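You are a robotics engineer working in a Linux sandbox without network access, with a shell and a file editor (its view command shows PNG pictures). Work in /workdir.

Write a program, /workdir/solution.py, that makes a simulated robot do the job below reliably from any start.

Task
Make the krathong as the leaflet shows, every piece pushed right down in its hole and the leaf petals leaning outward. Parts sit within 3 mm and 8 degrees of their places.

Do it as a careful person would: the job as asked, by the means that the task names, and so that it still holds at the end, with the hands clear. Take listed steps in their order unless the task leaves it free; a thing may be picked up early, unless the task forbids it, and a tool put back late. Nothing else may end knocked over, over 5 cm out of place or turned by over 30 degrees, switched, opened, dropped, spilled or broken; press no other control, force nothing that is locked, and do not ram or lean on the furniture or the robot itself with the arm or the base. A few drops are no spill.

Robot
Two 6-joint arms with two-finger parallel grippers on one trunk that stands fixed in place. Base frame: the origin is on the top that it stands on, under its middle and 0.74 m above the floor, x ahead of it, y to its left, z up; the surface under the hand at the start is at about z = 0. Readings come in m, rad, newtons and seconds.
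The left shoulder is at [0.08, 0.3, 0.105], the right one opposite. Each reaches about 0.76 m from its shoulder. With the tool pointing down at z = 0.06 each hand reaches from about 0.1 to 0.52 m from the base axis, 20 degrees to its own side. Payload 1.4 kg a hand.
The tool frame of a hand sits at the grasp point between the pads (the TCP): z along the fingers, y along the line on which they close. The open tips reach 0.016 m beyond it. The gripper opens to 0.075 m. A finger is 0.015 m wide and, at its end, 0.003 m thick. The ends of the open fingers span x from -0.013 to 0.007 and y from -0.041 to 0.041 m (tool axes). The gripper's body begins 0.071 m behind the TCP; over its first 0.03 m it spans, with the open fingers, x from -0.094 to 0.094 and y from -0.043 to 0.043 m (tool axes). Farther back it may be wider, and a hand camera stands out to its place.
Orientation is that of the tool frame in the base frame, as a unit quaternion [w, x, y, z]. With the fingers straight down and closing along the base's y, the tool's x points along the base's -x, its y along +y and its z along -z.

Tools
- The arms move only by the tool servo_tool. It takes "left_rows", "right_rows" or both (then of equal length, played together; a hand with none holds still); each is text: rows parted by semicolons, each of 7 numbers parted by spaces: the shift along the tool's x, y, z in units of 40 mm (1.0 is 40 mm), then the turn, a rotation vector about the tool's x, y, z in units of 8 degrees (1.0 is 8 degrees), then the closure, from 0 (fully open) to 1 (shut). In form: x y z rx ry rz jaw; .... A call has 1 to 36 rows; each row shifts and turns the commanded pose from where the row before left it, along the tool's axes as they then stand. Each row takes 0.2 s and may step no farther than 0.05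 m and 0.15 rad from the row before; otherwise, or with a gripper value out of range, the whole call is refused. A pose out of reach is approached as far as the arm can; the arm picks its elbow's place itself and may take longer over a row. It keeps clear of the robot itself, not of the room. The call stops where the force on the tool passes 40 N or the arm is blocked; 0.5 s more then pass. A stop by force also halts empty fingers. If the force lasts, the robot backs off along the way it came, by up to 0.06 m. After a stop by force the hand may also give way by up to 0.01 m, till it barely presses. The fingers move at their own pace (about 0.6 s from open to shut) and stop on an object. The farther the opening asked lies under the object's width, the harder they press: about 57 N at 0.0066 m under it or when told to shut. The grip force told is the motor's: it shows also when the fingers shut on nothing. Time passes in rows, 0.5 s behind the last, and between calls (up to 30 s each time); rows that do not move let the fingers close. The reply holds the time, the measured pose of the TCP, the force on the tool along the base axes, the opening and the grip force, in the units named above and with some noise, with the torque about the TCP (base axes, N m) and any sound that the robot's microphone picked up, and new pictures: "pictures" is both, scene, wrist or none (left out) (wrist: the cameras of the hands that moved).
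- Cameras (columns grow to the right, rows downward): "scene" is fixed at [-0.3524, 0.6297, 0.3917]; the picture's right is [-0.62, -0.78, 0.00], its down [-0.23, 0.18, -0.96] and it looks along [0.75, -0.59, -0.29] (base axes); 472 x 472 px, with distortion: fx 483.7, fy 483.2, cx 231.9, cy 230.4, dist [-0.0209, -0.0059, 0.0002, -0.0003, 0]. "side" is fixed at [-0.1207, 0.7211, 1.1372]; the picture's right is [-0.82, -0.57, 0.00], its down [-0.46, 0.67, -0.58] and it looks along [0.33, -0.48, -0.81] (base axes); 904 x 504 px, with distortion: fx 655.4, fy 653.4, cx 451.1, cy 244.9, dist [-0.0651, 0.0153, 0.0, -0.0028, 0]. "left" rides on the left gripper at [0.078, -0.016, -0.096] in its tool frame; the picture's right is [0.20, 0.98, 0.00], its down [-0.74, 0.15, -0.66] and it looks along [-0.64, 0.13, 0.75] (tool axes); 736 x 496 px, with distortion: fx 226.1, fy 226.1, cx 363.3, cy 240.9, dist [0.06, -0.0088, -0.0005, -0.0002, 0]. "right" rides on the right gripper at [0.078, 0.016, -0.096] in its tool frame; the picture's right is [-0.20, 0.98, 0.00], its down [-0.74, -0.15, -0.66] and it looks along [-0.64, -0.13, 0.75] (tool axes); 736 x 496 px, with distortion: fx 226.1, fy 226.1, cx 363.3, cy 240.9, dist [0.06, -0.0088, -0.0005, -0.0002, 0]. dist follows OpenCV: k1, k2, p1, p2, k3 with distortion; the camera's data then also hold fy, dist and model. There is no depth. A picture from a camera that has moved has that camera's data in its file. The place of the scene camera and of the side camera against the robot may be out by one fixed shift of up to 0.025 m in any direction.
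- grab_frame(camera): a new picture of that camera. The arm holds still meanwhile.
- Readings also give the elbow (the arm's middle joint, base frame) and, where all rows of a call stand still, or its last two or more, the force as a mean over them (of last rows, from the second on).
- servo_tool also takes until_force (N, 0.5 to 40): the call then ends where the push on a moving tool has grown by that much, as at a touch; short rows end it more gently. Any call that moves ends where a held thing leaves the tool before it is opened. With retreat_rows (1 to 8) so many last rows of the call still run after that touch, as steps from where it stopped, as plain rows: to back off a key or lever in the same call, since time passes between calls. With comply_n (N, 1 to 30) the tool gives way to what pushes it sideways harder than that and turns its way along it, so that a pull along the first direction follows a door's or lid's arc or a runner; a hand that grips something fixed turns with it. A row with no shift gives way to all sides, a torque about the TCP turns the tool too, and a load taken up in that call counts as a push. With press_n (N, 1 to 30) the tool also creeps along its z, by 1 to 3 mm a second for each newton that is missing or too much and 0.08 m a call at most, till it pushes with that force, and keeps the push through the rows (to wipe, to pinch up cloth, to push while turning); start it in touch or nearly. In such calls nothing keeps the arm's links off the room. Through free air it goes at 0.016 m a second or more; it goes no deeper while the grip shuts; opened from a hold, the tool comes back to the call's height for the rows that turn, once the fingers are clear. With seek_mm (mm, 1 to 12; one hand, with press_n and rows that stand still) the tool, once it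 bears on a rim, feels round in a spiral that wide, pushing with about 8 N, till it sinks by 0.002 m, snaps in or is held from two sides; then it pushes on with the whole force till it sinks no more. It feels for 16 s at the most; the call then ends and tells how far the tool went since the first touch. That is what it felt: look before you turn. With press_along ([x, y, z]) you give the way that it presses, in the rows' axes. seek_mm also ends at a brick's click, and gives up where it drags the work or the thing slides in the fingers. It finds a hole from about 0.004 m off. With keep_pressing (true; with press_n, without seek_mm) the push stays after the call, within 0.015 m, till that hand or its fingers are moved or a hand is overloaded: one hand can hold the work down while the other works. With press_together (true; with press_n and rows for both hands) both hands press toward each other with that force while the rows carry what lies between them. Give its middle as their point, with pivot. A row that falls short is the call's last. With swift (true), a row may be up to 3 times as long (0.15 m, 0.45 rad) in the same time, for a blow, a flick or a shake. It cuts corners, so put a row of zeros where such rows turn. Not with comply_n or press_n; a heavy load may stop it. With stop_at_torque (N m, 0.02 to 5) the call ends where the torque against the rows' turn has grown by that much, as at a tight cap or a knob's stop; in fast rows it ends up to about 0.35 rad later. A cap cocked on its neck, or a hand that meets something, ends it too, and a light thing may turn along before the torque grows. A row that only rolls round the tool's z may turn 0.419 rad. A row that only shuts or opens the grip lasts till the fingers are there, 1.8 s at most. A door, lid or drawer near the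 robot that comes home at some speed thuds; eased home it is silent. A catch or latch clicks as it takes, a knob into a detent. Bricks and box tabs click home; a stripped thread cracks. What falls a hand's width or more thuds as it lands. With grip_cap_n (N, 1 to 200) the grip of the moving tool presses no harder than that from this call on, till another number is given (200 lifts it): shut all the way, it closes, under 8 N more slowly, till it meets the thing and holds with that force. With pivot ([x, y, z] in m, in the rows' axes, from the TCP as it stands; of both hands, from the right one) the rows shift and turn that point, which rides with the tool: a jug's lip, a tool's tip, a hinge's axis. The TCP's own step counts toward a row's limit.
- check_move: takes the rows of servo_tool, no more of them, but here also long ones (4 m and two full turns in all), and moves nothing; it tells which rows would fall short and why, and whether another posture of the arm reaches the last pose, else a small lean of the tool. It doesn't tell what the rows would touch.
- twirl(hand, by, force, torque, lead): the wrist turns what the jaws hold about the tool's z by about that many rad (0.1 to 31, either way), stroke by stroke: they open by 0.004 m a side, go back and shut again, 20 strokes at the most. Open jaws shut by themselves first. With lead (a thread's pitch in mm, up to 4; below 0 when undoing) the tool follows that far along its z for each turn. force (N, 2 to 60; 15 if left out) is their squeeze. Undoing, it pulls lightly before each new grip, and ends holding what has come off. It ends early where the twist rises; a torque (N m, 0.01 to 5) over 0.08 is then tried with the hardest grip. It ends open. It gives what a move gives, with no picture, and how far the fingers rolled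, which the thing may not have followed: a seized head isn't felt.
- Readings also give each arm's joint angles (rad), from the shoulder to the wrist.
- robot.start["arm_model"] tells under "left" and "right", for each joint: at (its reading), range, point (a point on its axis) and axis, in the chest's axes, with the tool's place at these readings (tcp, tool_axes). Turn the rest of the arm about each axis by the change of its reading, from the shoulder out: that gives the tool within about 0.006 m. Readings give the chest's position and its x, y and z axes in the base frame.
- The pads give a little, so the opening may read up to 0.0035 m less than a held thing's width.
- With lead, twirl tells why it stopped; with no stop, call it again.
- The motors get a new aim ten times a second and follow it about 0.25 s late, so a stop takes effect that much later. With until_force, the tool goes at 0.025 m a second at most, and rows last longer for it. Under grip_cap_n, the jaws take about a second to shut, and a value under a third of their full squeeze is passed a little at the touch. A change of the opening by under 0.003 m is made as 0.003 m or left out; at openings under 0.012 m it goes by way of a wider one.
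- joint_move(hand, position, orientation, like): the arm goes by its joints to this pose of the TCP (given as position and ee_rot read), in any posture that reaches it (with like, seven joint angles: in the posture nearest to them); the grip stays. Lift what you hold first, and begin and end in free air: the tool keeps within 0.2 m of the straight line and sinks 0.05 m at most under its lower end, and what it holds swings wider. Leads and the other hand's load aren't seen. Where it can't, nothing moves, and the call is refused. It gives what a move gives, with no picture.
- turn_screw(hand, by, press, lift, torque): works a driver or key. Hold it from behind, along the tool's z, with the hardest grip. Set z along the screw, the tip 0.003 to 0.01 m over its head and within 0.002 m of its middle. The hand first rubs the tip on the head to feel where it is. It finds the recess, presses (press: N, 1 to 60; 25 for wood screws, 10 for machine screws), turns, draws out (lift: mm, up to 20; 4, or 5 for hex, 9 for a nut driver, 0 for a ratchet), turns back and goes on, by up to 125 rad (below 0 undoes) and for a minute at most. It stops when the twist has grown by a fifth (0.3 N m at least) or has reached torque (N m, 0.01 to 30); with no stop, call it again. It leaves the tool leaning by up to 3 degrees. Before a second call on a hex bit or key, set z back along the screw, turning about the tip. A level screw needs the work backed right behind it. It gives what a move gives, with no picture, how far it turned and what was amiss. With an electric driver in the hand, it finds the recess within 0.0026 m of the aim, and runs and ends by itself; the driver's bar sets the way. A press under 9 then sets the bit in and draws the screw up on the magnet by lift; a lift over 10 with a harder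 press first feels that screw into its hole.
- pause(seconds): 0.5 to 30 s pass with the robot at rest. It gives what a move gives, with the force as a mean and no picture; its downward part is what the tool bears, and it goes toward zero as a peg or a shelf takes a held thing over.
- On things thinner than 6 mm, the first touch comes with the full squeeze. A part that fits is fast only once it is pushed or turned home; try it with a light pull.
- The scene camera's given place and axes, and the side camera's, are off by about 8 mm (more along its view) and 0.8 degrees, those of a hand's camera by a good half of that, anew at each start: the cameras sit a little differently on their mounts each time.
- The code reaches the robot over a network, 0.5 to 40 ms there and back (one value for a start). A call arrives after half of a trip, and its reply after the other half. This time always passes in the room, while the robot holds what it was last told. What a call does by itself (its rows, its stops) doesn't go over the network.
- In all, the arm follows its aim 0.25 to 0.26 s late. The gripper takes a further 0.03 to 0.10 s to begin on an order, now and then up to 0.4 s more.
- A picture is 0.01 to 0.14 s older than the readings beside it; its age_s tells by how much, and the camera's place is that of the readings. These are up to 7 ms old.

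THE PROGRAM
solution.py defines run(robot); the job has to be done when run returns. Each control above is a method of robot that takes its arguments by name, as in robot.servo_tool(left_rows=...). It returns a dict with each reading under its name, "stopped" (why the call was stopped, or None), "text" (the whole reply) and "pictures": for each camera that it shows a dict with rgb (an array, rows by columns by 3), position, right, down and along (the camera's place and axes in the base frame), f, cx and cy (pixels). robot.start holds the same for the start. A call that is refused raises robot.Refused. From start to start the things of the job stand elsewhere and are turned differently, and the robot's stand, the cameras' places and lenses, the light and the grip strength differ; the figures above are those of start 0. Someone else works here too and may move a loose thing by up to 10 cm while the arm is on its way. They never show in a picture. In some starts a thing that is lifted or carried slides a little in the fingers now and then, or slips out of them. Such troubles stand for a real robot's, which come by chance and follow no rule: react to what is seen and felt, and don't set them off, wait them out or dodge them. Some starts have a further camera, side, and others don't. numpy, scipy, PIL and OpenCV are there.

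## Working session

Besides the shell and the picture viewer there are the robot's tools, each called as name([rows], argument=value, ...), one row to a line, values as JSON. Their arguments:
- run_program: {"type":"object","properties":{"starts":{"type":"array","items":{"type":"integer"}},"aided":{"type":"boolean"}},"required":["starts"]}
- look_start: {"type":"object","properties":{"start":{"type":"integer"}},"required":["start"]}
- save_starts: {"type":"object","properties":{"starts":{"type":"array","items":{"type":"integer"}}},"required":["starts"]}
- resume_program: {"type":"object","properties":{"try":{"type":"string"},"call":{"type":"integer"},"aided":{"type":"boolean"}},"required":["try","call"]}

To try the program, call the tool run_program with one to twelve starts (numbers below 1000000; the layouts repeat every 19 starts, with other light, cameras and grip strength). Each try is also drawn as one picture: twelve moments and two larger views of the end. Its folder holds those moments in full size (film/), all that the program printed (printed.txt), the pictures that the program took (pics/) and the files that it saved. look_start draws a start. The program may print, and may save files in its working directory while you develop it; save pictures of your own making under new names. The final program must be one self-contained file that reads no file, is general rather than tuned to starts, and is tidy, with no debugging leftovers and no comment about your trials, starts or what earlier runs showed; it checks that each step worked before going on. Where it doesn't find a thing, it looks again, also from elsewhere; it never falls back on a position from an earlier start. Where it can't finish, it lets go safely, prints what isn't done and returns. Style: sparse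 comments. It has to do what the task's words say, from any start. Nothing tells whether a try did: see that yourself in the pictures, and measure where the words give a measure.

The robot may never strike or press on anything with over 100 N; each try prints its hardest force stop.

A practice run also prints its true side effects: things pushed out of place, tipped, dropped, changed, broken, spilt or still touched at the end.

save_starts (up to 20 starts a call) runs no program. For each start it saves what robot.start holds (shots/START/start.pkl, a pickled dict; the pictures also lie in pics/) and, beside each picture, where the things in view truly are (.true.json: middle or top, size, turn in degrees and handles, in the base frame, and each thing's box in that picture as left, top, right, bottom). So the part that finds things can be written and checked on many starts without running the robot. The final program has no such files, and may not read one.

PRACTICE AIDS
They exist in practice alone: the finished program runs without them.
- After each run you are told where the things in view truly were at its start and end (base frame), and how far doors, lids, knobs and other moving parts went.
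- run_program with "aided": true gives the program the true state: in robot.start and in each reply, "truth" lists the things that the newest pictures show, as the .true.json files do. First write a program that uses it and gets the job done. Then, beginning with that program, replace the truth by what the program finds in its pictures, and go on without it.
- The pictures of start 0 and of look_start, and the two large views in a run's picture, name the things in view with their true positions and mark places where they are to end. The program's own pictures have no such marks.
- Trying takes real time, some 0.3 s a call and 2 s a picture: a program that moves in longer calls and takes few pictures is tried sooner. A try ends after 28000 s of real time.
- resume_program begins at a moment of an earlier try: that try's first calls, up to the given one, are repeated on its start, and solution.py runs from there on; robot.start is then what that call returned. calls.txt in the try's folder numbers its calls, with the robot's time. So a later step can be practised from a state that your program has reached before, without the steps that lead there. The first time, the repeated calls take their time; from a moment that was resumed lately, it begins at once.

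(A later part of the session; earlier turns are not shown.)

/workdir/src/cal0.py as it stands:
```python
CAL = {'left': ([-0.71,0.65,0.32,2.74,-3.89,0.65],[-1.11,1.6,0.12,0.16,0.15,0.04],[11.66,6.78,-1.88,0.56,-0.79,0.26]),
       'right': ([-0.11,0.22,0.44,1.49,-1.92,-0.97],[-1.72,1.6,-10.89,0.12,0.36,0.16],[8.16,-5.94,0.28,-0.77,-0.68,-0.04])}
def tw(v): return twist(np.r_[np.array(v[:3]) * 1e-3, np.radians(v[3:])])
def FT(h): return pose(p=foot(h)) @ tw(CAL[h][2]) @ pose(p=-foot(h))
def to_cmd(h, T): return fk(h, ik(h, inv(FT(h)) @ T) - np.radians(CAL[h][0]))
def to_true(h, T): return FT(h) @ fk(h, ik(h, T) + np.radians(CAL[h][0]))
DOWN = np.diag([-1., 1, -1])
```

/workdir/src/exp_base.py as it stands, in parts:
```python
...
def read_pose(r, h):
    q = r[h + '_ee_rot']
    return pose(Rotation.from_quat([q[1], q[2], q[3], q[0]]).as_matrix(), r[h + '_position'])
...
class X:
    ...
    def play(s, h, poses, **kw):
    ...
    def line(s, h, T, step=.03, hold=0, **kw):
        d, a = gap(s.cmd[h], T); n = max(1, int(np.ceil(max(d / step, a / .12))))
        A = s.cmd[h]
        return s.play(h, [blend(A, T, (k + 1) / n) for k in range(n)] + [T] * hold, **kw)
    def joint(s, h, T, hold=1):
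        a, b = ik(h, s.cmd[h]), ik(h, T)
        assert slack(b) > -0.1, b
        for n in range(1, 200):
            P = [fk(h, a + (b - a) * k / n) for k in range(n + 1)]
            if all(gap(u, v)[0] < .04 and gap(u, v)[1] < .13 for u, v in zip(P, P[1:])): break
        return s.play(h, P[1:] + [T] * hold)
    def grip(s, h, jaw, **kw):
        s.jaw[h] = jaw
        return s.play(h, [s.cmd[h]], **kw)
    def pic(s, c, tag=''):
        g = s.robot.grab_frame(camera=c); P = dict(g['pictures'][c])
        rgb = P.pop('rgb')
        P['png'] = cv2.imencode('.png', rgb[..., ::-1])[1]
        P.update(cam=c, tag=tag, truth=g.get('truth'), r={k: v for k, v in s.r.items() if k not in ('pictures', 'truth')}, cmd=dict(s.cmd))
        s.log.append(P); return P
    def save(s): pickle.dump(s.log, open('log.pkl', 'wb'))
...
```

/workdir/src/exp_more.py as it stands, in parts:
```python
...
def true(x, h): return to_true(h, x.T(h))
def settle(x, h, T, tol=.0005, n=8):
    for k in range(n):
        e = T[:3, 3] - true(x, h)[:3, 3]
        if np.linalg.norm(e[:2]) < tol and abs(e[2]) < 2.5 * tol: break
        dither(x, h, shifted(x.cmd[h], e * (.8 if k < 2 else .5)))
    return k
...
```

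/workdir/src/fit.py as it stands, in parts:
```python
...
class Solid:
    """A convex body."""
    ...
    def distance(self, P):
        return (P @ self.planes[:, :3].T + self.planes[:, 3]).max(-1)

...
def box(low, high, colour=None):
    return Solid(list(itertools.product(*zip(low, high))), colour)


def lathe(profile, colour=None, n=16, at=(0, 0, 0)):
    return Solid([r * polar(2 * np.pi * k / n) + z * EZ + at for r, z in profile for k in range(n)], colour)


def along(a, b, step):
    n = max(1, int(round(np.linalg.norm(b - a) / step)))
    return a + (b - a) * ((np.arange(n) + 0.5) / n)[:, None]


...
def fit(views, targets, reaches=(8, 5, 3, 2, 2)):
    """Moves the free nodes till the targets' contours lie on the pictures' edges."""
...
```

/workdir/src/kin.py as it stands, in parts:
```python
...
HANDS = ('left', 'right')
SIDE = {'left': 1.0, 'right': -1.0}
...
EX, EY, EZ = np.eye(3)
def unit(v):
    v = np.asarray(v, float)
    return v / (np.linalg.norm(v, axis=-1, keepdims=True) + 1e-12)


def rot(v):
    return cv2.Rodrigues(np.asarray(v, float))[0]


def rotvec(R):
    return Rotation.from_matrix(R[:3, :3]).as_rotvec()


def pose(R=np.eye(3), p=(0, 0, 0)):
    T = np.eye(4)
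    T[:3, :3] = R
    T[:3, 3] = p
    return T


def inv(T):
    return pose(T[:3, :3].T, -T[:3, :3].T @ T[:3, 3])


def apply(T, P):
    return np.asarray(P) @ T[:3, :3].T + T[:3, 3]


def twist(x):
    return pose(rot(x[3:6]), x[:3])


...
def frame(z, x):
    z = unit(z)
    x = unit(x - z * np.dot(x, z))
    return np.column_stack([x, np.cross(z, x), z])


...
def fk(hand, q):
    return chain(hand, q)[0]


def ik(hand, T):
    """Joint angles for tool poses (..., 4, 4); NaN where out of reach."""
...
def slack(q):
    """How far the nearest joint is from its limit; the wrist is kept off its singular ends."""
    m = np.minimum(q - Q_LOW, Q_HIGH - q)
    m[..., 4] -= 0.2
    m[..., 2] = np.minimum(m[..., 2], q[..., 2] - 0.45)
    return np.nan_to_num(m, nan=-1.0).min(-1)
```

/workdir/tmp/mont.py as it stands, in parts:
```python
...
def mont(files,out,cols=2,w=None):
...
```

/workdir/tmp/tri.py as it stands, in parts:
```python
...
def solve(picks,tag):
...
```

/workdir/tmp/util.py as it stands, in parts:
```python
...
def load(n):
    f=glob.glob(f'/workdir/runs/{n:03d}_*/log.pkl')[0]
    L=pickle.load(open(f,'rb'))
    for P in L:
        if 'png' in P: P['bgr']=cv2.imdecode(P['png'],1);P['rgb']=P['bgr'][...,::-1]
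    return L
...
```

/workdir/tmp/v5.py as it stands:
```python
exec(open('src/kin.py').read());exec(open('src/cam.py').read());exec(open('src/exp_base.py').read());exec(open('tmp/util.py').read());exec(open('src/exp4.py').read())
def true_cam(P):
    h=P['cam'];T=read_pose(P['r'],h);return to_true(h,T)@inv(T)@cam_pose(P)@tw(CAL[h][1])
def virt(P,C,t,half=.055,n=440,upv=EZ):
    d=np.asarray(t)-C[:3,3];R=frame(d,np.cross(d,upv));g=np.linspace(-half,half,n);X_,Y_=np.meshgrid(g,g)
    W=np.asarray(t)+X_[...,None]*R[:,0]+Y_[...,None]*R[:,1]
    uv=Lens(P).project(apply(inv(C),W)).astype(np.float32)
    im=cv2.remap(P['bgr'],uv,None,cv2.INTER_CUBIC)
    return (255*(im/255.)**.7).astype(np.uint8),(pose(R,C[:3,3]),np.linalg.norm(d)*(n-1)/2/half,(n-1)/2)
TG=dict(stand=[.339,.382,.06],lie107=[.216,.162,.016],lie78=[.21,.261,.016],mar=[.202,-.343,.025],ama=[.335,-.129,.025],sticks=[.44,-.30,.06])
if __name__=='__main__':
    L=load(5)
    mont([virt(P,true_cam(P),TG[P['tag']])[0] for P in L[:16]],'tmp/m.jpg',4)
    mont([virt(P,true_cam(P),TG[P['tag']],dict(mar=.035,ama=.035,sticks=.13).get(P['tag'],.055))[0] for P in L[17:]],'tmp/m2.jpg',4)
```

resume_program(try="011_start0", call=19)

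```text
start 0: the program ran to its end; ended at 292 s after 281 calls; force stops 0; side effects: kr petal5 broken; picture: runs/013_start0/film.png
truly, at the start (base frame, m): krathong base middle [0.363, 0.012, 0.02], turned -91.0 degrees; marigold flower middle [0.325, -0.245, 0.032], turned -85.0 degrees; marigold flower middle [0.27, -0.305, 0.035], turned -90.0 degrees; marigold flower middle [0.202, -0.343, 0.023], turned 17.0 degrees; globe amaranth flower middle [0.335, -0.129, 0.022], turned -157.0 degrees; globe amaranth flower middle [0.474, -0.338, 0.031], turned -66.0 degrees; globe amaranth flower middle [0.397, -0.434, 0.031], turned -14.0 degrees; folded leaf petal middle [0.141, 0.356, 0.004], turned 114.0 degrees; folded leaf petal middle [0.21, 0.261, 0.013], turned -178.0 degrees; folded leaf petal middle [0.216, 0.162, 0.016], turned -170.0 degrees; folded leaf petal middle [0.339, 0.382, 0.056], turned -87.0 degrees; folded leaf petal middle [0.343, 0.297, 0.056], turned -87.0 degrees; folded leaf petal middle [0.341, 0.155, 0.024], turned -12.0 degrees; folded leaf petal middle [0.424, 0.386, 0.056], turned -87.0 degrees; folded leaf petal middle [0.483, 0.322, 0.012], turned 141.0 degrees; folded leaf petal middle [0.38, 0.185, 0.016], turned -162.0 degrees
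truly, at the end (base frame, m): krathong base middle [0.363, 0.012, 0.02], turned -91.0 degrees; marigold flower middle [0.325, -0.245, 0.032], turned -85.0 degrees; marigold flower middle [0.27, -0.305, 0.035], turned -90.0 degrees; marigold flower middle [0.202, -0.343, 0.023], turned 17.0 degrees; globe amaranth flower middle [0.335, -0.129, 0.022], turned -157.0 degrees; globe amaranth flower middle [0.474, -0.338, 0.031], turned -66.0 degrees; globe amaranth flower middle [0.397, -0.434, 0.031], turned -14.0 degrees; folded leaf petal middle [0.141, 0.356, 0.004], turned 114.0 degrees; folded leaf petal middle [0.21, 0.261, 0.013], turned -178.0 degrees; folded leaf petal middle [0.216, 0.162, 0.016], turned -170.0 degrees; folded leaf petal middle [0.339, 0.382, 0.056], turned -87.0 degrees; folded leaf petal middle [0.347, 0.297, 0.055], turned -87.0 degrees; folded leaf petal middle [0.341, 0.154, 0.023], turned -13.0 degrees; folded leaf petal middle [0.424, 0.386, 0.056], turned -87.0 degrees; folded leaf petal middle [0.485, 0.322, 0.012], turned 140.0 degrees; folded leaf petal middle [0.38, 0.185, 0.016], turned -162.0 degrees
g left the tool; the commanded pose is now the measured one
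STOPPED stopped in row 1 (left hand): the held thing left the tool; the commanded pose is now the measured one
STOPPED stopped in row 1 (left hand): the held thing left the tool; the commanded pose is now the measured one
200 12.5 8 6.7/24@0.9>8.2/5 6.7/24@0.9>8.2/5 6.7/26@0.8>8.2/6 6.7/25@0.8>6.5/26 7.2/26@0.7>8.2/4
STOPPED stopped in row 1 (left hand): the held thing left the tool; the commanded pose is now the measured one
STOPPED stopped in row 1 (left hand): the held thing left the tool; the commanded pose is now the measured one
STOPPED stopped in row 1 (left hand): the held thing left the tool; the commanded pose is now the measured one
STOPPED stopped in row 1 (left hand): the held thing left the tool; the commanded pose is now the measured one
200 12.5 7.5 6.5/26@1.0>7.9/5 6.2/27@1.1>7.9/6 12.0/0@1.0>6.2/32 6.2/25@1.0>7.7/5 8.4/5@0.7>8.2/4
4 16 8.5 8.9/2@0.9>8.6/2 7.7/13@0.9>8.6/1 7.7/13@0.7>7.2/29 7.7/11@1.0>9.4/0 8.2/8@0.9>7.7/6
STOPPED stopped in row 3 (left hand): the held thing left the tool; the commanded pose is now the measured one
4 16 8 7.7/14@0.7>7.9/5 7.7/10@1.0>8.2/4 8.6/3@0.9>9.8/6 7.7/13@0.7>12.0/0 8.6/4@0.9>8.4/2
STOPPED stopped in row 3 (left hand): the held thing left the tool; the commanded pose is now the measured one
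STOPPED stopped in row 1 (left hand): the held thing left the tool; the commanded pose is now the measured one
4 16 7.5 8.2/7@0.9>7.7/5 6.7/21@1.1>8.2/4 7.7/9@0.9>7.4/7 8.2/7@0.9>7.7/5 7.7/11@0.9>7.2/10
STOPPED stopped in row 3 (left hand): the held thing left the tool; the commanded pose is now the measured one
STOPPED stopped in row 1 (left hand): the held thing left the tool; the commanded pose is now the measured one
STOPPED stopped in row 1 (left hand): the held thing left the tool; the commanded pose is now the measured one
200 16 7 7.7/8@0.9>7.4/6 8.2/6@0.7>11.5/0 7.9/7@0.9>7.7/5 11.8/0@1.3>5.8/31 5.8/30@0.9>5.5/29
STOPPED stopped in row 1 (left hand): the held thing left the tool; the commanded pose is now the measured one
STOPPED stopped in row 1 (left hand): the held thing left the tool; the commanded pose is now the measured one
STOPPED stopped in row 1 (left hand): the held thing left the tool; the commanded pose is now the measured one
STOPPED stopped in row 1 (left hand): the held thing left the tool; the commanded pose is now the measured one
200 12.5 7 5.8/29@1.0>5.5/29 5.8/30@1.1>5.5/30 5.8/30@1.0>5.5/29 5.5/31@1.0>5.5/30 7.7/4@0.9>7.7/4
```

```bash
cd /workdir; grep -v STOPPED runs/013*/printed.txt
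```

```text
200 16 9.5 8.2/17@0.8>7.7/20 9.8/2@1.0>9.6/2 9.8/3@0.9>9.6/2 9.8/3@0.9>9.6/2 9.8/4@0.7>9.6/2
200 16 9 7.7/18@1.0>7.4/23 9.6/3@1.0>9.4/2 9.4/4@0.9>9.1/4 9.1/4@0.9>9.1/4 9.1/4@0.9>9.1/4
200 16 8.5 9.1/4@0.7>9.1/5 9.1/5@0.9>9.1/5 9.1/4@0.9>9.1/5 9.1/5@0.9>9.1/5 9.1/5@0.9>9.1/5
200 16 8 7.4/20@1.1>8.6/9 8.6/9@1.1>8.6/7 8.6/8@0.7>8.6/8 8.6/8@1.0>8.6/8 8.6/8@0.9>8.6/7
200 16 7.5 8.6/8@0.7>8.6/8 8.6/9@1.0>8.6/8 8.6/8@0.9>8.4/8 8.6/9@0.7>8.4/8 8.6/9@1.0>8.4/8
200 12.5 9 9.6/2@1.2>6.5/43 9.1/2@1.0>8.9/2 9.8/0@1.3>9.8/0 9.6/0@1.2>9.6/0 7.0/22@1.2>9.6/0
200 12.5 8.5 7.2/23@0.7>8.4/3 7.0/25@0.9>8.4/5 11.8/0@1.5>8.4/4 9.1/0@1.3>8.9/1 8.4/4@1.2>8.4/4
200 12.5 8 6.7/24@0.9>8.2/5 6.7/24@0.9>8.2/5 6.7/26@0.8>8.2/6 6.7/25@0.8>6.5/26 7.2/26@0.7>8.2/4
200 12.5 7.5 6.5/26@1.0>7.9/5 6.2/27@1.1>7.9/6 12.0/0@1.0>6.2/32 6.2/25@1.0>7.7/5 8.4/5@0.7>8.2/4
4 16 8.5 8.9/2@0.9>8.6/2 7.7/13@0.9>8.6/1 7.7/13@0.7>7.2/29 7.7/11@1.0>9.4/0 8.2/8@0.9>7.7/6
4 16 8 7.7/14@0.7>7.9/5 7.7/10@1.0>8.2/4 8.6/3@0.9>9.8/6 7.7/13@0.7>12.0/0 8.6/4@0.9>8.4/2
4 16 7.5 8.2/7@0.9>7.7/5 6.7/21@1.1>8.2/4 7.7/9@0.9>7.4/7 8.2/7@0.9>7.7/5 7.7/11@0.9>7.2/10
200 16 7 7.7/8@0.9>7.4/6 8.2/6@0.7>11.5/0 7.9/7@0.9>7.7/5 11.8/0@1.3>5.8/31 5.8/30@0.9>5.5/29
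200 12.5 7 5.8/29@1.0>5.5/29 5.8/30@1.1>5.5/30 5.8/30@1.0>5.5/29 5.5/31@1.0>5.5/30 7.7/4@0.9>7.7/4
```

```bash
cd /workdir
cat > src/exp9.py <<'E'
def run(robot):
    x = X(robot); h = 'left'
    def jaw(w): return 1 - w / 75
    def show(): return '%.1f/%.0f' % (x.r[h + '_grip_width'] * 1e3, x.r[h + '_gripper_force'])
    for cap, w0, w in [(3, w0, 0) for w0 in (30, 26, 22, 34)]:
        out = []
        for k in range(5):
            x.grip(h, jaw(w0 + k * .7)); t0 = x.r['time_s']
            x.grip(h, jaw(w), grip_cap_n=cap); a = show() + '@%.1f' % (x.r['time_s'] - t0); x.play(h, [x.cmd[h]] * 3); out.append(a + '>' + show())
        print(cap, w0, w, ' '.join(out))
    x.grip(h, .6)
E
cat src/kin.py src/cam.py src/exp_base.py src/cal0.py src/exp_more.py src/exp9.py > solution.py
```

```text
(no output)
```

resume_program(try="011_start0", call=19)

```text
start 0: the program ran to its end; ended at 113 s after 61 calls; force stops 0; side effects: kr petal5 broken; picture: runs/014_start0/film.png
truly, at the start (base frame, m): krathong base middle [0.363, 0.012, 0.02], turned -91.0 degrees; marigold flower middle [0.325, -0.245, 0.032], turned -85.0 degrees; marigold flower middle [0.27, -0.305, 0.035], turned -90.0 degrees; marigold flower middle [0.202, -0.343, 0.023], turned 17.0 degrees; globe amaranth flower middle [0.335, -0.129, 0.022], turned -157.0 degrees; globe amaranth flower middle [0.474, -0.338, 0.031], turned -66.0 degrees; globe amaranth flower middle [0.397, -0.434, 0.031], turned -14.0 degrees; folded leaf petal middle [0.141, 0.356, 0.004], turned 114.0 degrees; folded leaf petal middle [0.21, 0.261, 0.013], turned -178.0 degrees; folded leaf petal middle [0.216, 0.162, 0.016], turned -170.0 degrees; folded leaf petal middle [0.339,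 0.382, 0.056], turned -87.0 degrees; folded leaf petal middle [0.343, 0.297, 0.056], turned -87.0 degrees; folded leaf petal middle [0.341, 0.155, 0.024], turned -12.0 degrees; folded leaf petal middle [0.424, 0.386, 0.056], turned -87.0 degrees; folded leaf petal middle [0.483, 0.322, 0.012], turned 141.0 degrees; folded leaf petal middle [0.38, 0.185, 0.016], turned -162.0 degrees
truly, at the end (base frame, m): krathong base middle [0.363, 0.012, 0.02], turned -91.0 degrees; marigold flower middle [0.325, -0.245, 0.032], turned -85.0 degrees; marigold flower middle [0.27, -0.305, 0.035], turned -90.0 degrees; marigold flower middle [0.202, -0.343, 0.023], turned 17.0 degrees; globe amaranth flower middle [0.335, -0.129, 0.022], turned -157.0 degrees; globe amaranth flower middle [0.474, -0.338, 0.031], turned -66.0 degrees; globe amaranth flower middle [0.397, -0.434, 0.031], turned -14.0 degrees; folded leaf petal middle [0.141, 0.356, 0.004], turned 114.0 degrees; folded leaf petal middle [0.21, 0.261, 0.013], turned -178.0 degrees; folded leaf petal middle [0.216, 0.162, 0.016], turned -170.0 degrees; folded leaf petal middle [0.339, 0.382, 0.056], turned -87.0 degrees; folded leaf petal middle [0.347, 0.298, 0.055], turned -87.0 degrees; folded leaf petal middle [0.341, 0.154, 0.023], turned -12.0 degrees; folded leaf petal middle [0.424, 0.386, 0.056], turned -87.0 degrees; folded leaf petal middle [0.484, 0.322, 0.012], turned 141.0 degrees; folded leaf petal middle [0.38, 0.185, 0.016], turned -162.0 degrees
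3 30 0 7.0/45@2.2>7.0/6 5.3/4@2.5>6.5/7 5.8/21@2.6>6.5/7 5.8/54@2.3>5.8/7 6.7/6@2.3>6.7/5
3 26 0 6.0/6@2.4>6.0/7 7.2/5@1.9>7.0/4 6.0/6@2.5>6.0/8 6.0/7@3.0>6.0/7 4.8/6@2.3>5.8/6
3 22 0 6.0/6@2.1>6.0/6 5.0/57@1.7>5.5/6 5.3/7@2.5>5.5/6 6.2/6@1.7>6.0/5 5.5/8@2.4>5.8/6
3 34 0 5.5/7@3.0>5.5/6 5.8/6@3.0>5.8/6 5.5/7@3.5>5.5/8 4.8/55@2.5>5.3/8 4.1/56@2.8>4.8/8
```

```bash
cd /workdir
cat > tmp/tri3.py <<'E'
__name__='x'
exec(open('tmp/v5.py').read())
L=[P for P in load(5) if P['tag']=='sticks']
V=[virt(P,true_cam(P),TG['sticks'],.13)[1] for P in L]
def tri(pts):
    A=np.zeros((3,3));b=np.zeros(3);rs=[]
    for k,p in enumerate(pts):
        if p is None: continue
        T,f,c=V[k];d=unit(T[:3,:3]@[(p[0]-440*k-c)/f,(p[1]-880-c)/f,1]);N=np.eye(3)-np.outer(d,d);A+=N;b+=N@T[:3,3];rs.append((N,T[:3,3]))
    x=np.linalg.solve(A,b);return (x*1e3).round(1),np.round([1e3*np.linalg.norm(N@(x-o)) for N,o in rs],1)
for n,p in dict(cf=[(98,1200),(553,1073),(1000,1203),(1407,1192)],ct=[(60,1115),(505,1000),(993,1052),(1387,1065)],i1f=[(188,1147),(627,1100),(1076,1159),(1504,1155)],i1t=[(172,1000),(603,987),(1071,963),(1497,973)],i2f=[None,None,(1131,1128),(1584,1127)]).items(): print(n,*tri(p))
E
python3 tmp/tri3.py; python3 - <<'E'
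import json,glob
for t in json.load(open('/workdir/shots/0/pics/000_side.true.json'))['things']: print(t['name'][:8],t['centre'],t['yaw'],t['tilt'])
E
```

```text
cf [ 439.5 -215.    29.2] [0.4 0.5 0.5 0.3]
ct [ 441.7 -216.4  102.8] [1.1 1.4 1.2 2. ]
i1f [ 440.1 -275.2   30.6] [0.6 1.  0.7 0.7]
i1t [ 442.6 -276.9  137.8] [0.4 0.8 1.4 1.7]
i2f [ 437.1 -332.6   32.5] [0.3 0.3]
krathong [0.363, 0.012, 0.02] -91.0 0
marigold [0.325, -0.245, 0.032] -85.0 0
marigold [0.27, -0.305, 0.035] -90.0 0
marigold [0.202, -0.343, 0.023] 17.0 0
globe am [0.335, -0.129, 0.022] -157.0 0
globe am [0.474, -0.338, 0.031] -66.0 0
globe am [0.397, -0.434, 0.031] -14.0 0
folded l [0.141, 0.356, 0.004] 114.0 78
folded l [0.21, 0.261, 0.013] -178.0 78
folded l [0.216, 0.162, 0.016] -170.0 107
folded l [0.339, 0.382, 0.056] -87.0 0
folded l [0.343, 0.297, 0.056] -87.0 0
folded l [0.341, 0.155, 0.024] -12.0 49
folded l [0.424, 0.386, 0.056] -87.0 0
folded l [0.483, 0.322, 0.012] 141.0 118
folded l [0.38, 0.185, 0.016] -162.0 107
```

```bash
cd /workdir; cat > src/exp10.py <<'E'
def run(robot):
    x = X(robot)
    park = {h: fk(h, [-.3, .1, 1.3, 1.2, 1.57, 0]) for h in HANDS}
    for h in HANDS: x.joint(h, park[h])
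    def jaw(w): return 1 - w / 75
    def test(h, name, G, w0, cap, n, ask=0, up=.06, lift=0):
        def show(): return '%.1f/%.0f' % (x.r[h + '_grip_width'] * 1e3, x.r[h + '_gripper_force'])
        A = G @ pose(p=[0, 0, -up])
        x.grip(h, jaw(w0)); x.joint(h, to_cmd(h, A)); x.line(h, to_cmd(h, G), step=.01); settle(x, h, G, .001, 3); x.pic(h, 'at'); out = []
        for k in range(n):
            x.grip(h, jaw(ask), grip_cap_n=cap); a = show(); x.play(h, [x.cmd[h]] * 2); out.append(a + '>' + show())
            if k == n - 1: x.pic(h, 'held')
            x.grip(h, jaw(w0))
        print(name, cap, ' '.join(out)); x.line(h, to_cmd(h, A), step=.02); x.joint(h, park[h])
    h = 'left'
    R = rot(np.radians(3) * EZ) @ rot(-.15 * EY) @ DOWN
    test(h, 'edge6', pose(R, [.336, .381, .028 + .026]), 62, 6, 6, up=.08)
    test(h, 'edge15', pose(R, [.421, .385, .028 + .026]), 62, 15, 3, up=.08)
    P = pose(rot(np.radians(-87) * EZ), [.3365, .2965, .028])
    test(h, 'face', P @ pose(rot(np.radians(-15) * EX)) @ pose(DOWN, [0, -.001, .04]), 24, 200, 3, 8, .04)
    test(h, 'tab', pose(rot(np.radians(-80) * EZ) @ DOWN, [.221, .130, .028]), 36, 6, 4, up=.08)
    h = 'right'
    for p, cap in (([.325, -.245, .046], 6), ([.27, -.305, .049], 15), ([.202, -.343, .037], 25), ([.335, -.129, .035], 6), ([.397, -.434, .044], 18)):
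        test(h, 'flower', pose(R, p), 56, cap, 3, up=.08)
    R = rot(-.25 * EY) @ DOWN
    test(h, 'candle', pose(R, [.440, -.215, .085]), 30, 6, 3, up=.08)
    test(h, 'incense', pose(R, [.441, -.276, .10]), 24, 3, 4, up=.07)
    test(h, 'incense', pose(R, [.441, -.336, .10]), 24, 200, 2, up=.07)
    test(h, 'incense', pose(R, [.441, -.396, .10]), 24, 200, 2, 2.2, up=.07)
    x.save()
E
cat src/kin.py src/cam.py src/exp_base.py src/cal0.py src/exp_more.py src/exp10.py > solution.py
```

```text
(no output)
```

run_program(starts=[0])

```text
start 0: the program ran to its end; ended at 361 s after 247 calls; force stops 1, the hardest at 51 N; side effects: kr amaranth1 broken; kr petal7 broken; picture: runs/015_start0/film.png
truly, at the start (base frame, m): krathong base middle [0.363, 0.012, 0.02], turned -91.0 degrees; marigold flower middle [0.325, -0.245, 0.032], turned -85.0 degrees; marigold flower middle [0.27, -0.305, 0.035], turned -90.0 degrees; marigold flower middle [0.202, -0.343, 0.023], turned 17.0 degrees; globe amaranth flower middle [0.335, -0.129, 0.022], turned -157.0 degrees; globe amaranth flower middle [0.474, -0.338, 0.031], turned -66.0 degrees; globe amaranth flower middle [0.397, -0.434, 0.031], turned -14.0 degrees; folded leaf petal middle [0.141, 0.356, 0.004], turned 114.0 degrees; folded leaf petal middle [0.21, 0.261, 0.013], turned -178.0 degrees; folded leaf petal middle [0.216, 0.162, 0.016], turned -170.0 degrees; folded leaf petal middle [0.339, 0.382, 0.056], turned -87.0 degrees; folded leaf petal middle [0.343, 0.297, 0.056], turned -87.0 degrees; folded leaf petal middle [0.341, 0.155, 0.024], turned -12.0 degrees; folded leaf petal middle [0.424, 0.386, 0.056], turned -87.0 degrees; folded leaf petal middle [0.483,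 0.322, 0.012], turned 141.0 degrees; folded leaf petal middle [0.38, 0.185, 0.016], turned -162.0 degrees
truly, at the end (base frame, m): krathong base middle [0.363, 0.012, 0.02], turned -91.0 degrees; marigold flower middle [0.31, -0.28, 0.022], turned -170.0 degrees; marigold flower middle [0.271, -0.302, 0.035], turned -132.0 degrees; marigold flower middle [0.132, -0.353, 0.023], turned 180.0 degrees; globe amaranth flower middle [0.335, -0.128, 0.022], turned -158.0 degrees; globe amaranth flower middle [0.495, -0.313, 0.027], turned -75.0 degrees; globe amaranth flower middle [0.492, -0.521, 0.017], turned -101.0 degrees; folded leaf petal middle [0.141, 0.356, 0.004], turned 114.0 degrees; folded leaf petal middle [0.21, 0.262, 0.013], turned -178.0 degrees; folded leaf petal middle [0.206, 0.137, 0.014], turned -179.0 degrees; folded leaf petal middle [0.34, 0.382, 0.056], turned -88.0 degrees; folded leaf petal middle [0.346, 0.298, 0.055], turned -87.0 degrees; folded leaf petal middle [0.341, 0.154, 0.023], turned -12.0 degrees; folded leaf petal middle [0.425, 0.385, 0.056], turned -88.0 degrees; folded leaf petal middle [0.484, 0.322, 0.012], turned 141.0 degrees; folded leaf petal middle [0.379, 0.186, 0.016], turned -162.0 degrees
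edge6 6 39.4/4>39.4/5 39.8/4>39.8/4 39.1/4>39.1/5 40.8/12>39.4/5 39.4/4>39.4/4 39.6/6>39.4/4
edge15 15 40.1/9>35.5/9 36.7/8>33.8/10 37.9/4>33.6/10
face 200 8.9/8>8.9/8 8.9/7>8.9/7 9.1/7>9.1/7
tab 6 0.0/19>0.0/18 0.0/44>0.0/44 0.0/44>0.0/44 0.0/44>0.0/44
flower 6 32.4/3>29.5/8 5.5/7>5.5/7 4.8/9>5.0/10
flower 15 30.2/6>27.6/10 29.0/10>27.1/9 26.9/10>26.9/10
SHORT ["row 4 (row 4: the arm would meet the robot's body; short by 0.008 m and 0.0 rad)"]
SHORT ["row 1 (row 1: the arm would meet the robot's body; short by 0.039 m and 0.017 rad)"]
SHORT ["row 1 (row 1: the arm would meet the robot's body; short by 0.043 m and 0.017 rad)"]
SHORT ["row 1 (row 1: the arm would meet the robot's body; short by 0.026 m and 0.017 rad)"]
flower 25 0.0/30>0.0/31 0.0/44>0.0/44 0.0/44>0.0/44
flower 6 21.4/4>21.4/4 21.4/3>21.4/4 18.7/12>16.3/10
flower 18 0.0/16>0.0/16 0.0/12>0.0/11 0.0/25>0.0/25
candle 6 12.2/7>12.2/7 12.5/6>12.5/6 12.5/6>12.5/6
incense 3 4.3/8>4.3/7 4.3/8>4.3/7 3.4/57>4.3/7 4.3/7>4.3/6
incense 200 3.6/57>3.6/57 3.1/57>3.1/57
STOPPED stopped in row 2 (right hand): the force on the tool passed its limit at 51 N (the readings are from after the stop); the commanded pose is now the measured one
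EXTRA {'stops so far': '1, the hardest at 51 N'}
EXTRA {'stops so far': '1, the hardest at 51 N'}
EXTRA {'stops so far': '1, the hardest at 51 N'}
EXTRA {'stops so far': '1, the hardest at 51 N'}
EXTRA {'stops so far': '1, the hardest at 51 N'}
EXTRA {'stops so far': '1, the hardest at 51 N'}
EXTRA {'stops so far': '1, the hardest at 51 N'}
incense 200 3.6/15>3.6/14 3.4/11>3.4/12
EXTRA {'stops so far': '1, the hardest at 51 N'}
EXTRA {'stops so far': '1, the hardest at 51 N'}
```

```bash
cd /workdir
cat > tmp/v9.py <<'E'
__name__='x'
exec(open('tmp/v5.py').read())
L=load(15)
out=[]
for i in (0,1,3,6,8,9,11,14,15,19,21,23):
    P=L[i];h=P['cam'];t=to_true(h,read_pose(P['r'],h))[:3,3]
    out.append(virt(P,true_cam(P),t-[0,0,.005],.042,400)[0])
mont(out,'tmp/m.jpg',4)
E
python3 tmp/v9.py
```

```text
(no output)
```

View /workdir/tmp/m.jpg

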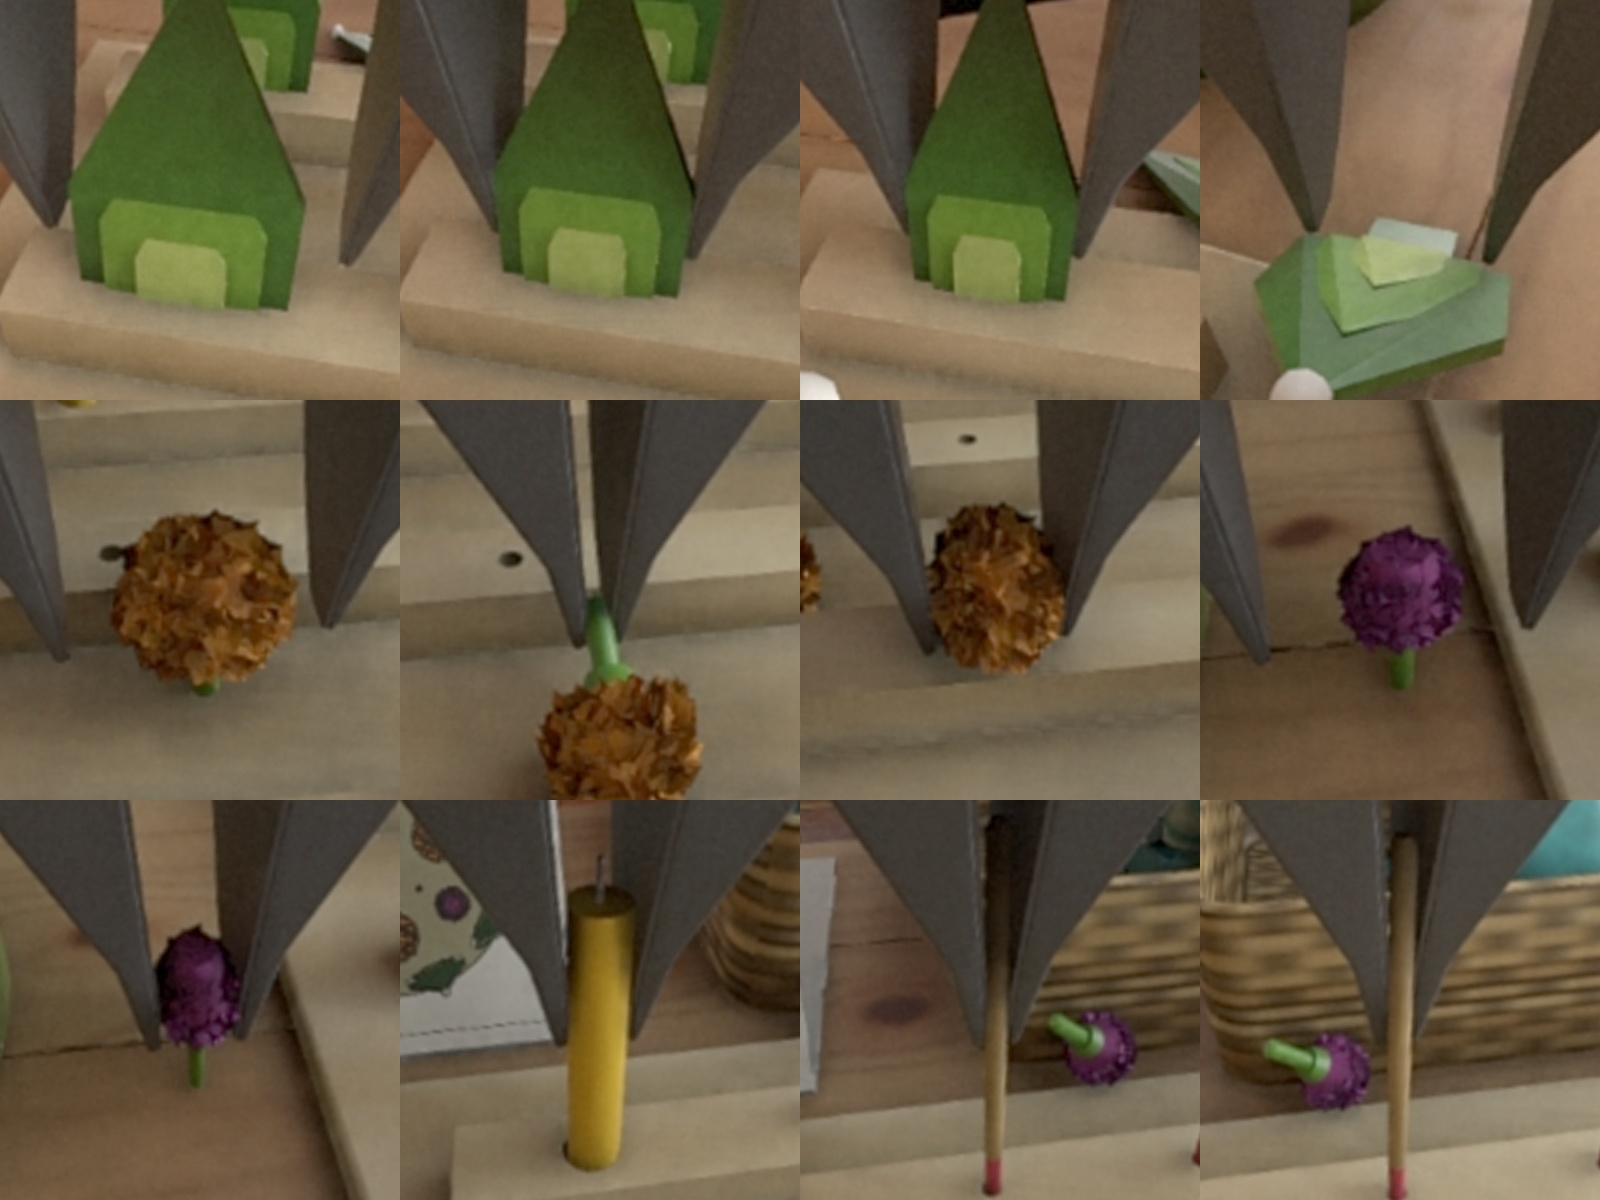

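```bash
cd /workdir
cat > src/exp11.py <<'E'
import re
def run(robot):
    x = X(robot); rng = np.random.default_rng(0)
    park = {h: fk(h, [-.3, .1, 1.3, 1.2, 1.57, 0]) for h in HANDS}
    for h in HANDS: x.joint(h, park[h])
    def row(A, B, jaw):
        D = inv(A) @ B
        return ' '.join('%.5f' % v for v in [*D[:3, 3] / .04, *rotvec(D) / np.radians(8), jaw])
    data = []
    C = np.array([.33, 0, .2])
    for rl in (0, 1.5, -1.5):
        L = pose(frame([.5, -.75, -.45], -EZ) @ rot(rl * EZ), C); x.grip('left', .75); x.joint('right', park['right']); x.joint('left', L, 2)
        R0 = pose(frame([.5, .75, -.45], -EZ), C); x.joint('right', R0 @ pose(p=[0, 0, -.15]))
        for k in range(70):
            G = R0 @ twist(np.r_[rng.normal(0, .02, 2), .03, rng.normal(0, .2, 2), 0]) @ pose(rot(rng.choice([0, 1.5, -1.5]) * EZ))
            A = G @ pose(p=[0, 0, -.16]); jaw = rng.choice([0, .25, .75])
            if min(slack(ik('right', G)), slack(ik('right', A))) < .03: continue
            c = robot.check_move(right_rows=row(x.cmd['right'], A, jaw) + ';' + row(A, G, jaw))
            if k < 2: print(c['text'])
            data.append(dict(L=x.T('left'), Lc=x.cmd['left'], G=G, A=A, jaw=jaw, text=c['text']))
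    pickle.dump(data, open('probe.pkl', 'wb'))
E
cat src/kin.py src/cam.py src/exp_base.py src/cal0.py src/exp_more.py src/exp11.py > solution.py
```

```text
(no output)
```

run_program(starts=[0])

```text
start 0: the program ran to its end; ended at 35 s after 218 calls; force stops 0; side effects: none; picture: runs/016_start0/film.png
truly, at the start (base frame, m): krathong base middle [0.363, 0.012, 0.02], turned -91.0 degrees; marigold flower middle [0.325, -0.245, 0.032], turned -85.0 degrees; marigold flower middle [0.27, -0.305, 0.035], turned -90.0 degrees; marigold flower middle [0.202, -0.343, 0.023], turned 17.0 degrees; globe amaranth flower middle [0.335, -0.129, 0.022], turned -157.0 degrees; globe amaranth flower middle [0.474, -0.338, 0.031], turned -66.0 degrees; globe amaranth flower middle [0.397, -0.434, 0.031], turned -14.0 degrees; folded leaf petal middle [0.141, 0.356, 0.004], turned 114.0 degrees; folded leaf petal middle [0.21, 0.261, 0.013], turned -178.0 degrees; folded leaf petal middle [0.216, 0.162, 0.016], turned -170.0 degrees; folded leaf petal middle [0.339, 0.382, 0.056], turned -87.0 degrees; folded leaf petal middle [0.343, 0.297, 0.056], turned -87.0 degrees; folded leaf petal middle [0.341, 0.155, 0.024], turned -12.0 degrees; folded leaf petal middle [0.424, 0.386, 0.056], turned -87.0 degrees; folded leaf petal middle [0.483, 0.322, 0.012], turned 141.0 degrees; folded leaf petal middle [0.38, 0.185, 0.016], turned -162.0 degrees
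truly, at the end (base frame, m): krathong base middle [0.363, 0.012, 0.02], turned -91.0 degrees; marigold flower middle [0.325, -0.245, 0.032], turned -85.0 degrees; marigold flower middle [0.27, -0.305, 0.035], turned -90.0 degrees; marigold flower middle [0.202, -0.343, 0.023], turned 17.0 degrees; globe amaranth flower middle [0.335, -0.129, 0.022], turned -157.0 degrees; globe amaranth flower middle [0.474, -0.338, 0.031], turned -66.0 degrees; globe amaranth flower middle [0.397, -0.434, 0.031], turned -14.0 degrees; folded leaf petal middle [0.141, 0.356, 0.004], turned 114.0 degrees; folded leaf petal middle [0.21, 0.261, 0.013], turned -178.0 degrees; folded leaf petal middle [0.216, 0.162, 0.016], turned -170.0 degrees; folded leaf petal middle [0.339, 0.382, 0.056], turned -87.0 degrees; folded leaf petal middle [0.343, 0.297, 0.056], turned -87.0 degrees; folded leaf petal middle [0.341, 0.155, 0.024], turned -12.0 degrees; folded leaf petal middle [0.424, 0.386, 0.056], turned -87.0 degrees; folded leaf petal middle [0.483, 0.322, 0.012], turned 141.0 degrees; folded leaf petal middle [0.38, 0.185, 0.016], turned -162.0 degrees
every row is in reach
every row is in reach
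every row is in reach
every row is in reach
every row is in reach
every row is in reach
```

```bash
cd /workdir; python3 - <<'E'
import pickle,collections,re
D=pickle.load(open('runs/016_start0/probe.pkl','rb'))
print(collections.Counter(re.sub(r'[\d.]+','#',d['text'])[:150] for d in D))
E
```

```text
Counter({'every row is in reach': 189, 'right hand would fall short: row # (row #: the arm would meet the other arm; short by # m and # rad; no clear posture reaches the last pose from here;': 13, 'right hand would fall short: row # (row #: the arm would meet the other arm; short by # m and # rad; another posture of the arm reaches the last pose)': 2})
```

```bash
cd /workdir; cat > tmp/t_probe.py <<'E'
__name__='x'
exec(open('tmp/v5.py').read());exec(open('src/fit.py').read());import re
D=pickle.load(open('runs/016_start0/probe.pkl','rb'))
def mm(P): return Solid(np.array(P)*1e-3)
def parts(hand,jaw):
    h=37.5*(1-jaw);s=SIDE[hand]
    F=[mm([[x,k*(h+y),z] for x,y,z in [(6.5,0,16),(-4,0,16),(6.5,3,16),(-4,3,16),(6.5,4,-63),(-93,4,-60),(6.5,24,-54),(-93,20,-60),(6.5,24,-70),(-93,20,-70)]]) for k in(-1,1)]
    B=[box((-.094,-.045,-.085),(.005,.045,-.070)),lathe([(.03,-.085),(.03,-.2)],at=(-.044,0,0))]
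    C=[box((.074,-s*.018-.014,-.121),(.102,-s*.018+.014,-.093)),box((0,-s*.018-.006,-.106),(.08,-s*.018+.006,-.094))]
    return F,B,C
rng=np.random.default_rng(0)
def pts(S): 
    return np.concatenate([np.concatenate([along(a,b,.003) for a,b,_,_ in s.edges]) for s in S])
def dist(SA,TA,SB,TB):
    return min(min(s.distance(apply(inv(TA)@TB,pts(SB))).min() for s in SA),min(s.distance(apply(inv(TB)@TA,pts(SA))).min() for s in SB))
PL=parts('left',.75);PR={j:parts('right',j) for j in(0,.25,.75)}
free=[]
for d in D:
    m=re.search(r'row (\d): .*short by ([\d.]+)',d['text'])
    G=d['G']
    if m and m.group(1)=='2': G=G@pose(p=[0,0,-float(m.group(2))])
    elif m: continue
    r=[[dist(PL[i],TL,PR[d['jaw']][j],TR)*1e3 for i,j in((0,0),(0,1),(1,0),(1,1),(2,2),(0,2),(2,0))] for TL,TR in((d['L'],G),(to_true('left',d['L']),to_true('right',G)))]
    if m: print(m.group(2),d['jaw'],np.round(r[0]).astype(int),np.round(r[1]).astype(int))
    else: free.append(r)
free=np.array(free);print('free min',np.sort(free,0)[:4].round().astype(int).reshape(4,-1))
E
python3 tmp/t_probe.py
```

```text
0.055 0.25 [ -3  23 -14   7  78  50  20] [-3 30 -9 13 84 54 24]
0.059 0.75 [-9 13 -8  2 80 38 29] [-9 25 -8 14 90 49 34]
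0.047 0.75 [-9 17 -9  3 71 41 29] [-9 27 -8 14 80 51 34]
0.101 0.25 [  5  38  -7  30 110  69  34] [  9  42   1  36 120  81  41]
0.107 0.25 [-1 43 -7 33 93 85 24] [  5  51  -7  37 105  92  30]
0.015 0.75 [ -8  -7 -13  -7  52  34  21] [-9  2 -8 -7 59 39 25]
0.049 0.75 [-8 15 -9 -2 69 43 26] [-8 24 -7  8 78 49 34]
0.008 0.25 [ -8 -20  -7 -13  92  23  26] [ -7 -12 -11 -10  94  32  30]
0.052 0.75 [-7 18 -8  8 90 46 34] [ -8  30  -7  21 102  56  38]
0.05 0.75 [ -8  -5 -14  -7 112  23  29] [ -9   4  -7  -3 114  29  35]
0.09 0.75 [ -7  27  -7  17 125  47  49] [ -6  36  -4  28 130  56  55]
0.013 0.75 [ -9 -28 -18 -23  79  17  15] [ -9 -22 -20 -20  80  25  19]
0.043 0.75 [ -9  -7  -7  -7 102  13  28] [ -7  -3  -7  -5 111  21  33]
0.014 0.75 [ -9 -21 -13 -16  85  21  17] [ -9 -14 -13 -13  86  30  22]
0.057 0.0 [ -4   4  -7  -5 111  23  24] [ -4  14  -8   7 120  33  36]
free min [[-10 -27 -26 -23 -11 -11  -7  -9 -22 -22 -14 -12  -7  -7]
 [-10 -21 -22 -21 -10  -8  -7  -9 -14 -21 -12  -2  -5  -7]
 [-10 -16 -19 -17  -9  -8  -7  -9 -11 -19 -11  -2  -5  -6]
 [ -9 -16 -18 -17  -8  -8  -6  -9 -10 -18 -11  -2  -5  -6]]
```

```bash
cd /workdir
python3 - <<'E'
import pickle,json,glob,numpy as np
for s in range(19):
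    d=pickle.load(open(f'shots/{s}/start.pkl','rb'))
    seen={tuple(t['centre']):t for f in glob.glob(f'shots/{s}/pics/*.true.json') for t in json.load(open(f))['things']}
    print(s,np.round(d['left_position'],2),np.round(d['right_position'],2),np.round(d['right_joint angles'],1)[[0,6]],' '.join('%s%d'%(t['name'][0],t['tilt']) for t in seen.values() if 'flower' in t['name'] and t['tilt']>3),'|',sorted(int(t['tilt']) for t in seen.values() if 'petal' in t['name']))
print({k:v for k,v in d['pictures']['left'].items() if k!='rgb'})
E
```

```text
0 [0.4  0.3  0.11] [ 0.4  -0.3   0.12] [0. 0.]  | [0, 0, 0, 49, 78, 78, 107, 107, 118]
1 [0.4  0.3  0.11] [ 0.4  -0.3   0.12] [0. 0.]  | [0, 77, 92, 95, 95, 107, 107, 107, 107]
2 [0.4 0.3 0.1] [ 0.21 -0.52  0.12] [-0.8 -0.8] m90 | [0, 0, 58, 58, 75, 78, 89, 95, 118]
3 [0.4  0.3  0.12] [ 0.4  -0.3   0.12] [-0. -0.] m60 m90 | [58, 58, 70, 78, 80, 84, 107, 107, 119]
4 [0.4  0.3  0.12] [ 0.24 -0.5   0.12] [-0.7 -0.7]  | [0, 0, 0, 71, 77, 78, 85, 107, 118]
5 [0.4  0.3  0.12] [ 0.4  -0.3   0.12] [0. 0.] m180 m60 | [0, 0, 0, 0, 61, 78, 96, 107, 107]
6 [0.4  0.3  0.11] [ 0.4  -0.3   0.12] [0. 0.]  | [0, 0, 48, 51, 52, 86, 92, 95, 107]
7 [0.4  0.3  0.12] [ 0.24 -0.5   0.12] [-0.7 -0.7]  | [0, 55, 77, 78, 84, 107, 107, 109, 118]
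8 [0.4  0.3  0.11] [ 0.4  -0.3   0.12] [0. 0.] m90 g70 | [0, 0, 55, 77, 78, 86, 104, 107, 110]
9 [0.4  0.3  0.11] [ 0.4  -0.3   0.12] [0. 0.]  | [0, 0, 0, 0, 5, 77, 91, 96, 107]
10 [0.4  0.3  0.11] [ 0.4  -0.3   0.12] [0. 0.]  | [0, 0, 0, 77, 77, 87, 92, 107, 118]
11 [0.4  0.3  0.11] [ 0.4  -0.3   0.12] [-0.  0.] g90 | [0, 0, 0, 50, 77, 78, 78, 79, 80]
12 [0.4  0.3  0.12] [ 0.4  -0.3   0.12] [0. 0.] m90 g70 | [0, 0, 0, 77, 95, 96, 98, 107, 116]
13 [0.4  0.3  0.12] [ 0.4  -0.3   0.12] [0. 0.]  | [0, 70, 78, 78, 78, 84, 84, 84, 87]
14 [0.4  0.3  0.11] [ 0.4  -0.3   0.12] [0. 0.] m60 g74 | [0, 0, 0, 0, 58, 78, 91, 103, 108]
15 [0.4  0.3  0.11] [ 0.4  -0.3   0.12] [0. 0.] g90 | [6, 50, 56, 61, 69, 72, 84, 97, 98]
16 [0.4  0.3  0.13] [ 0.4  -0.3   0.13] [0. 0.] m180 m60 | [0, 0, 51, 55, 78, 79, 80, 87, 107]
17 [0.4  0.29 0.12] [ 0.39 -0.22  0.12] [0.2 0.2] g70 | [0, 0, 50, 53, 78, 79, 80, 107, 111]
18 [0.4  0.3  0.12] [ 0.4  -0.3   0.12] [-0. -0.]  | [0, 77, 79, 82, 93, 94, 96, 107, 113]
{'position': array([0.3211, 0.2802, 0.2135]), 'right': array([-0.2018,  0.9794, -0.0028]), 'down': array([0.7483, 0.156 , 0.6447]), 'along': array([ 0.6319,  0.1281, -0.7644]), 'f': 226.1, 'cx': 363.3, 'cy': 240.9, 'fy': 226.1, 'dist': array([ 0.06  , -0.0088, -0.0005, -0.0002,  0.    ]), 'model': 'radial', 'age_s': 0.051}
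```

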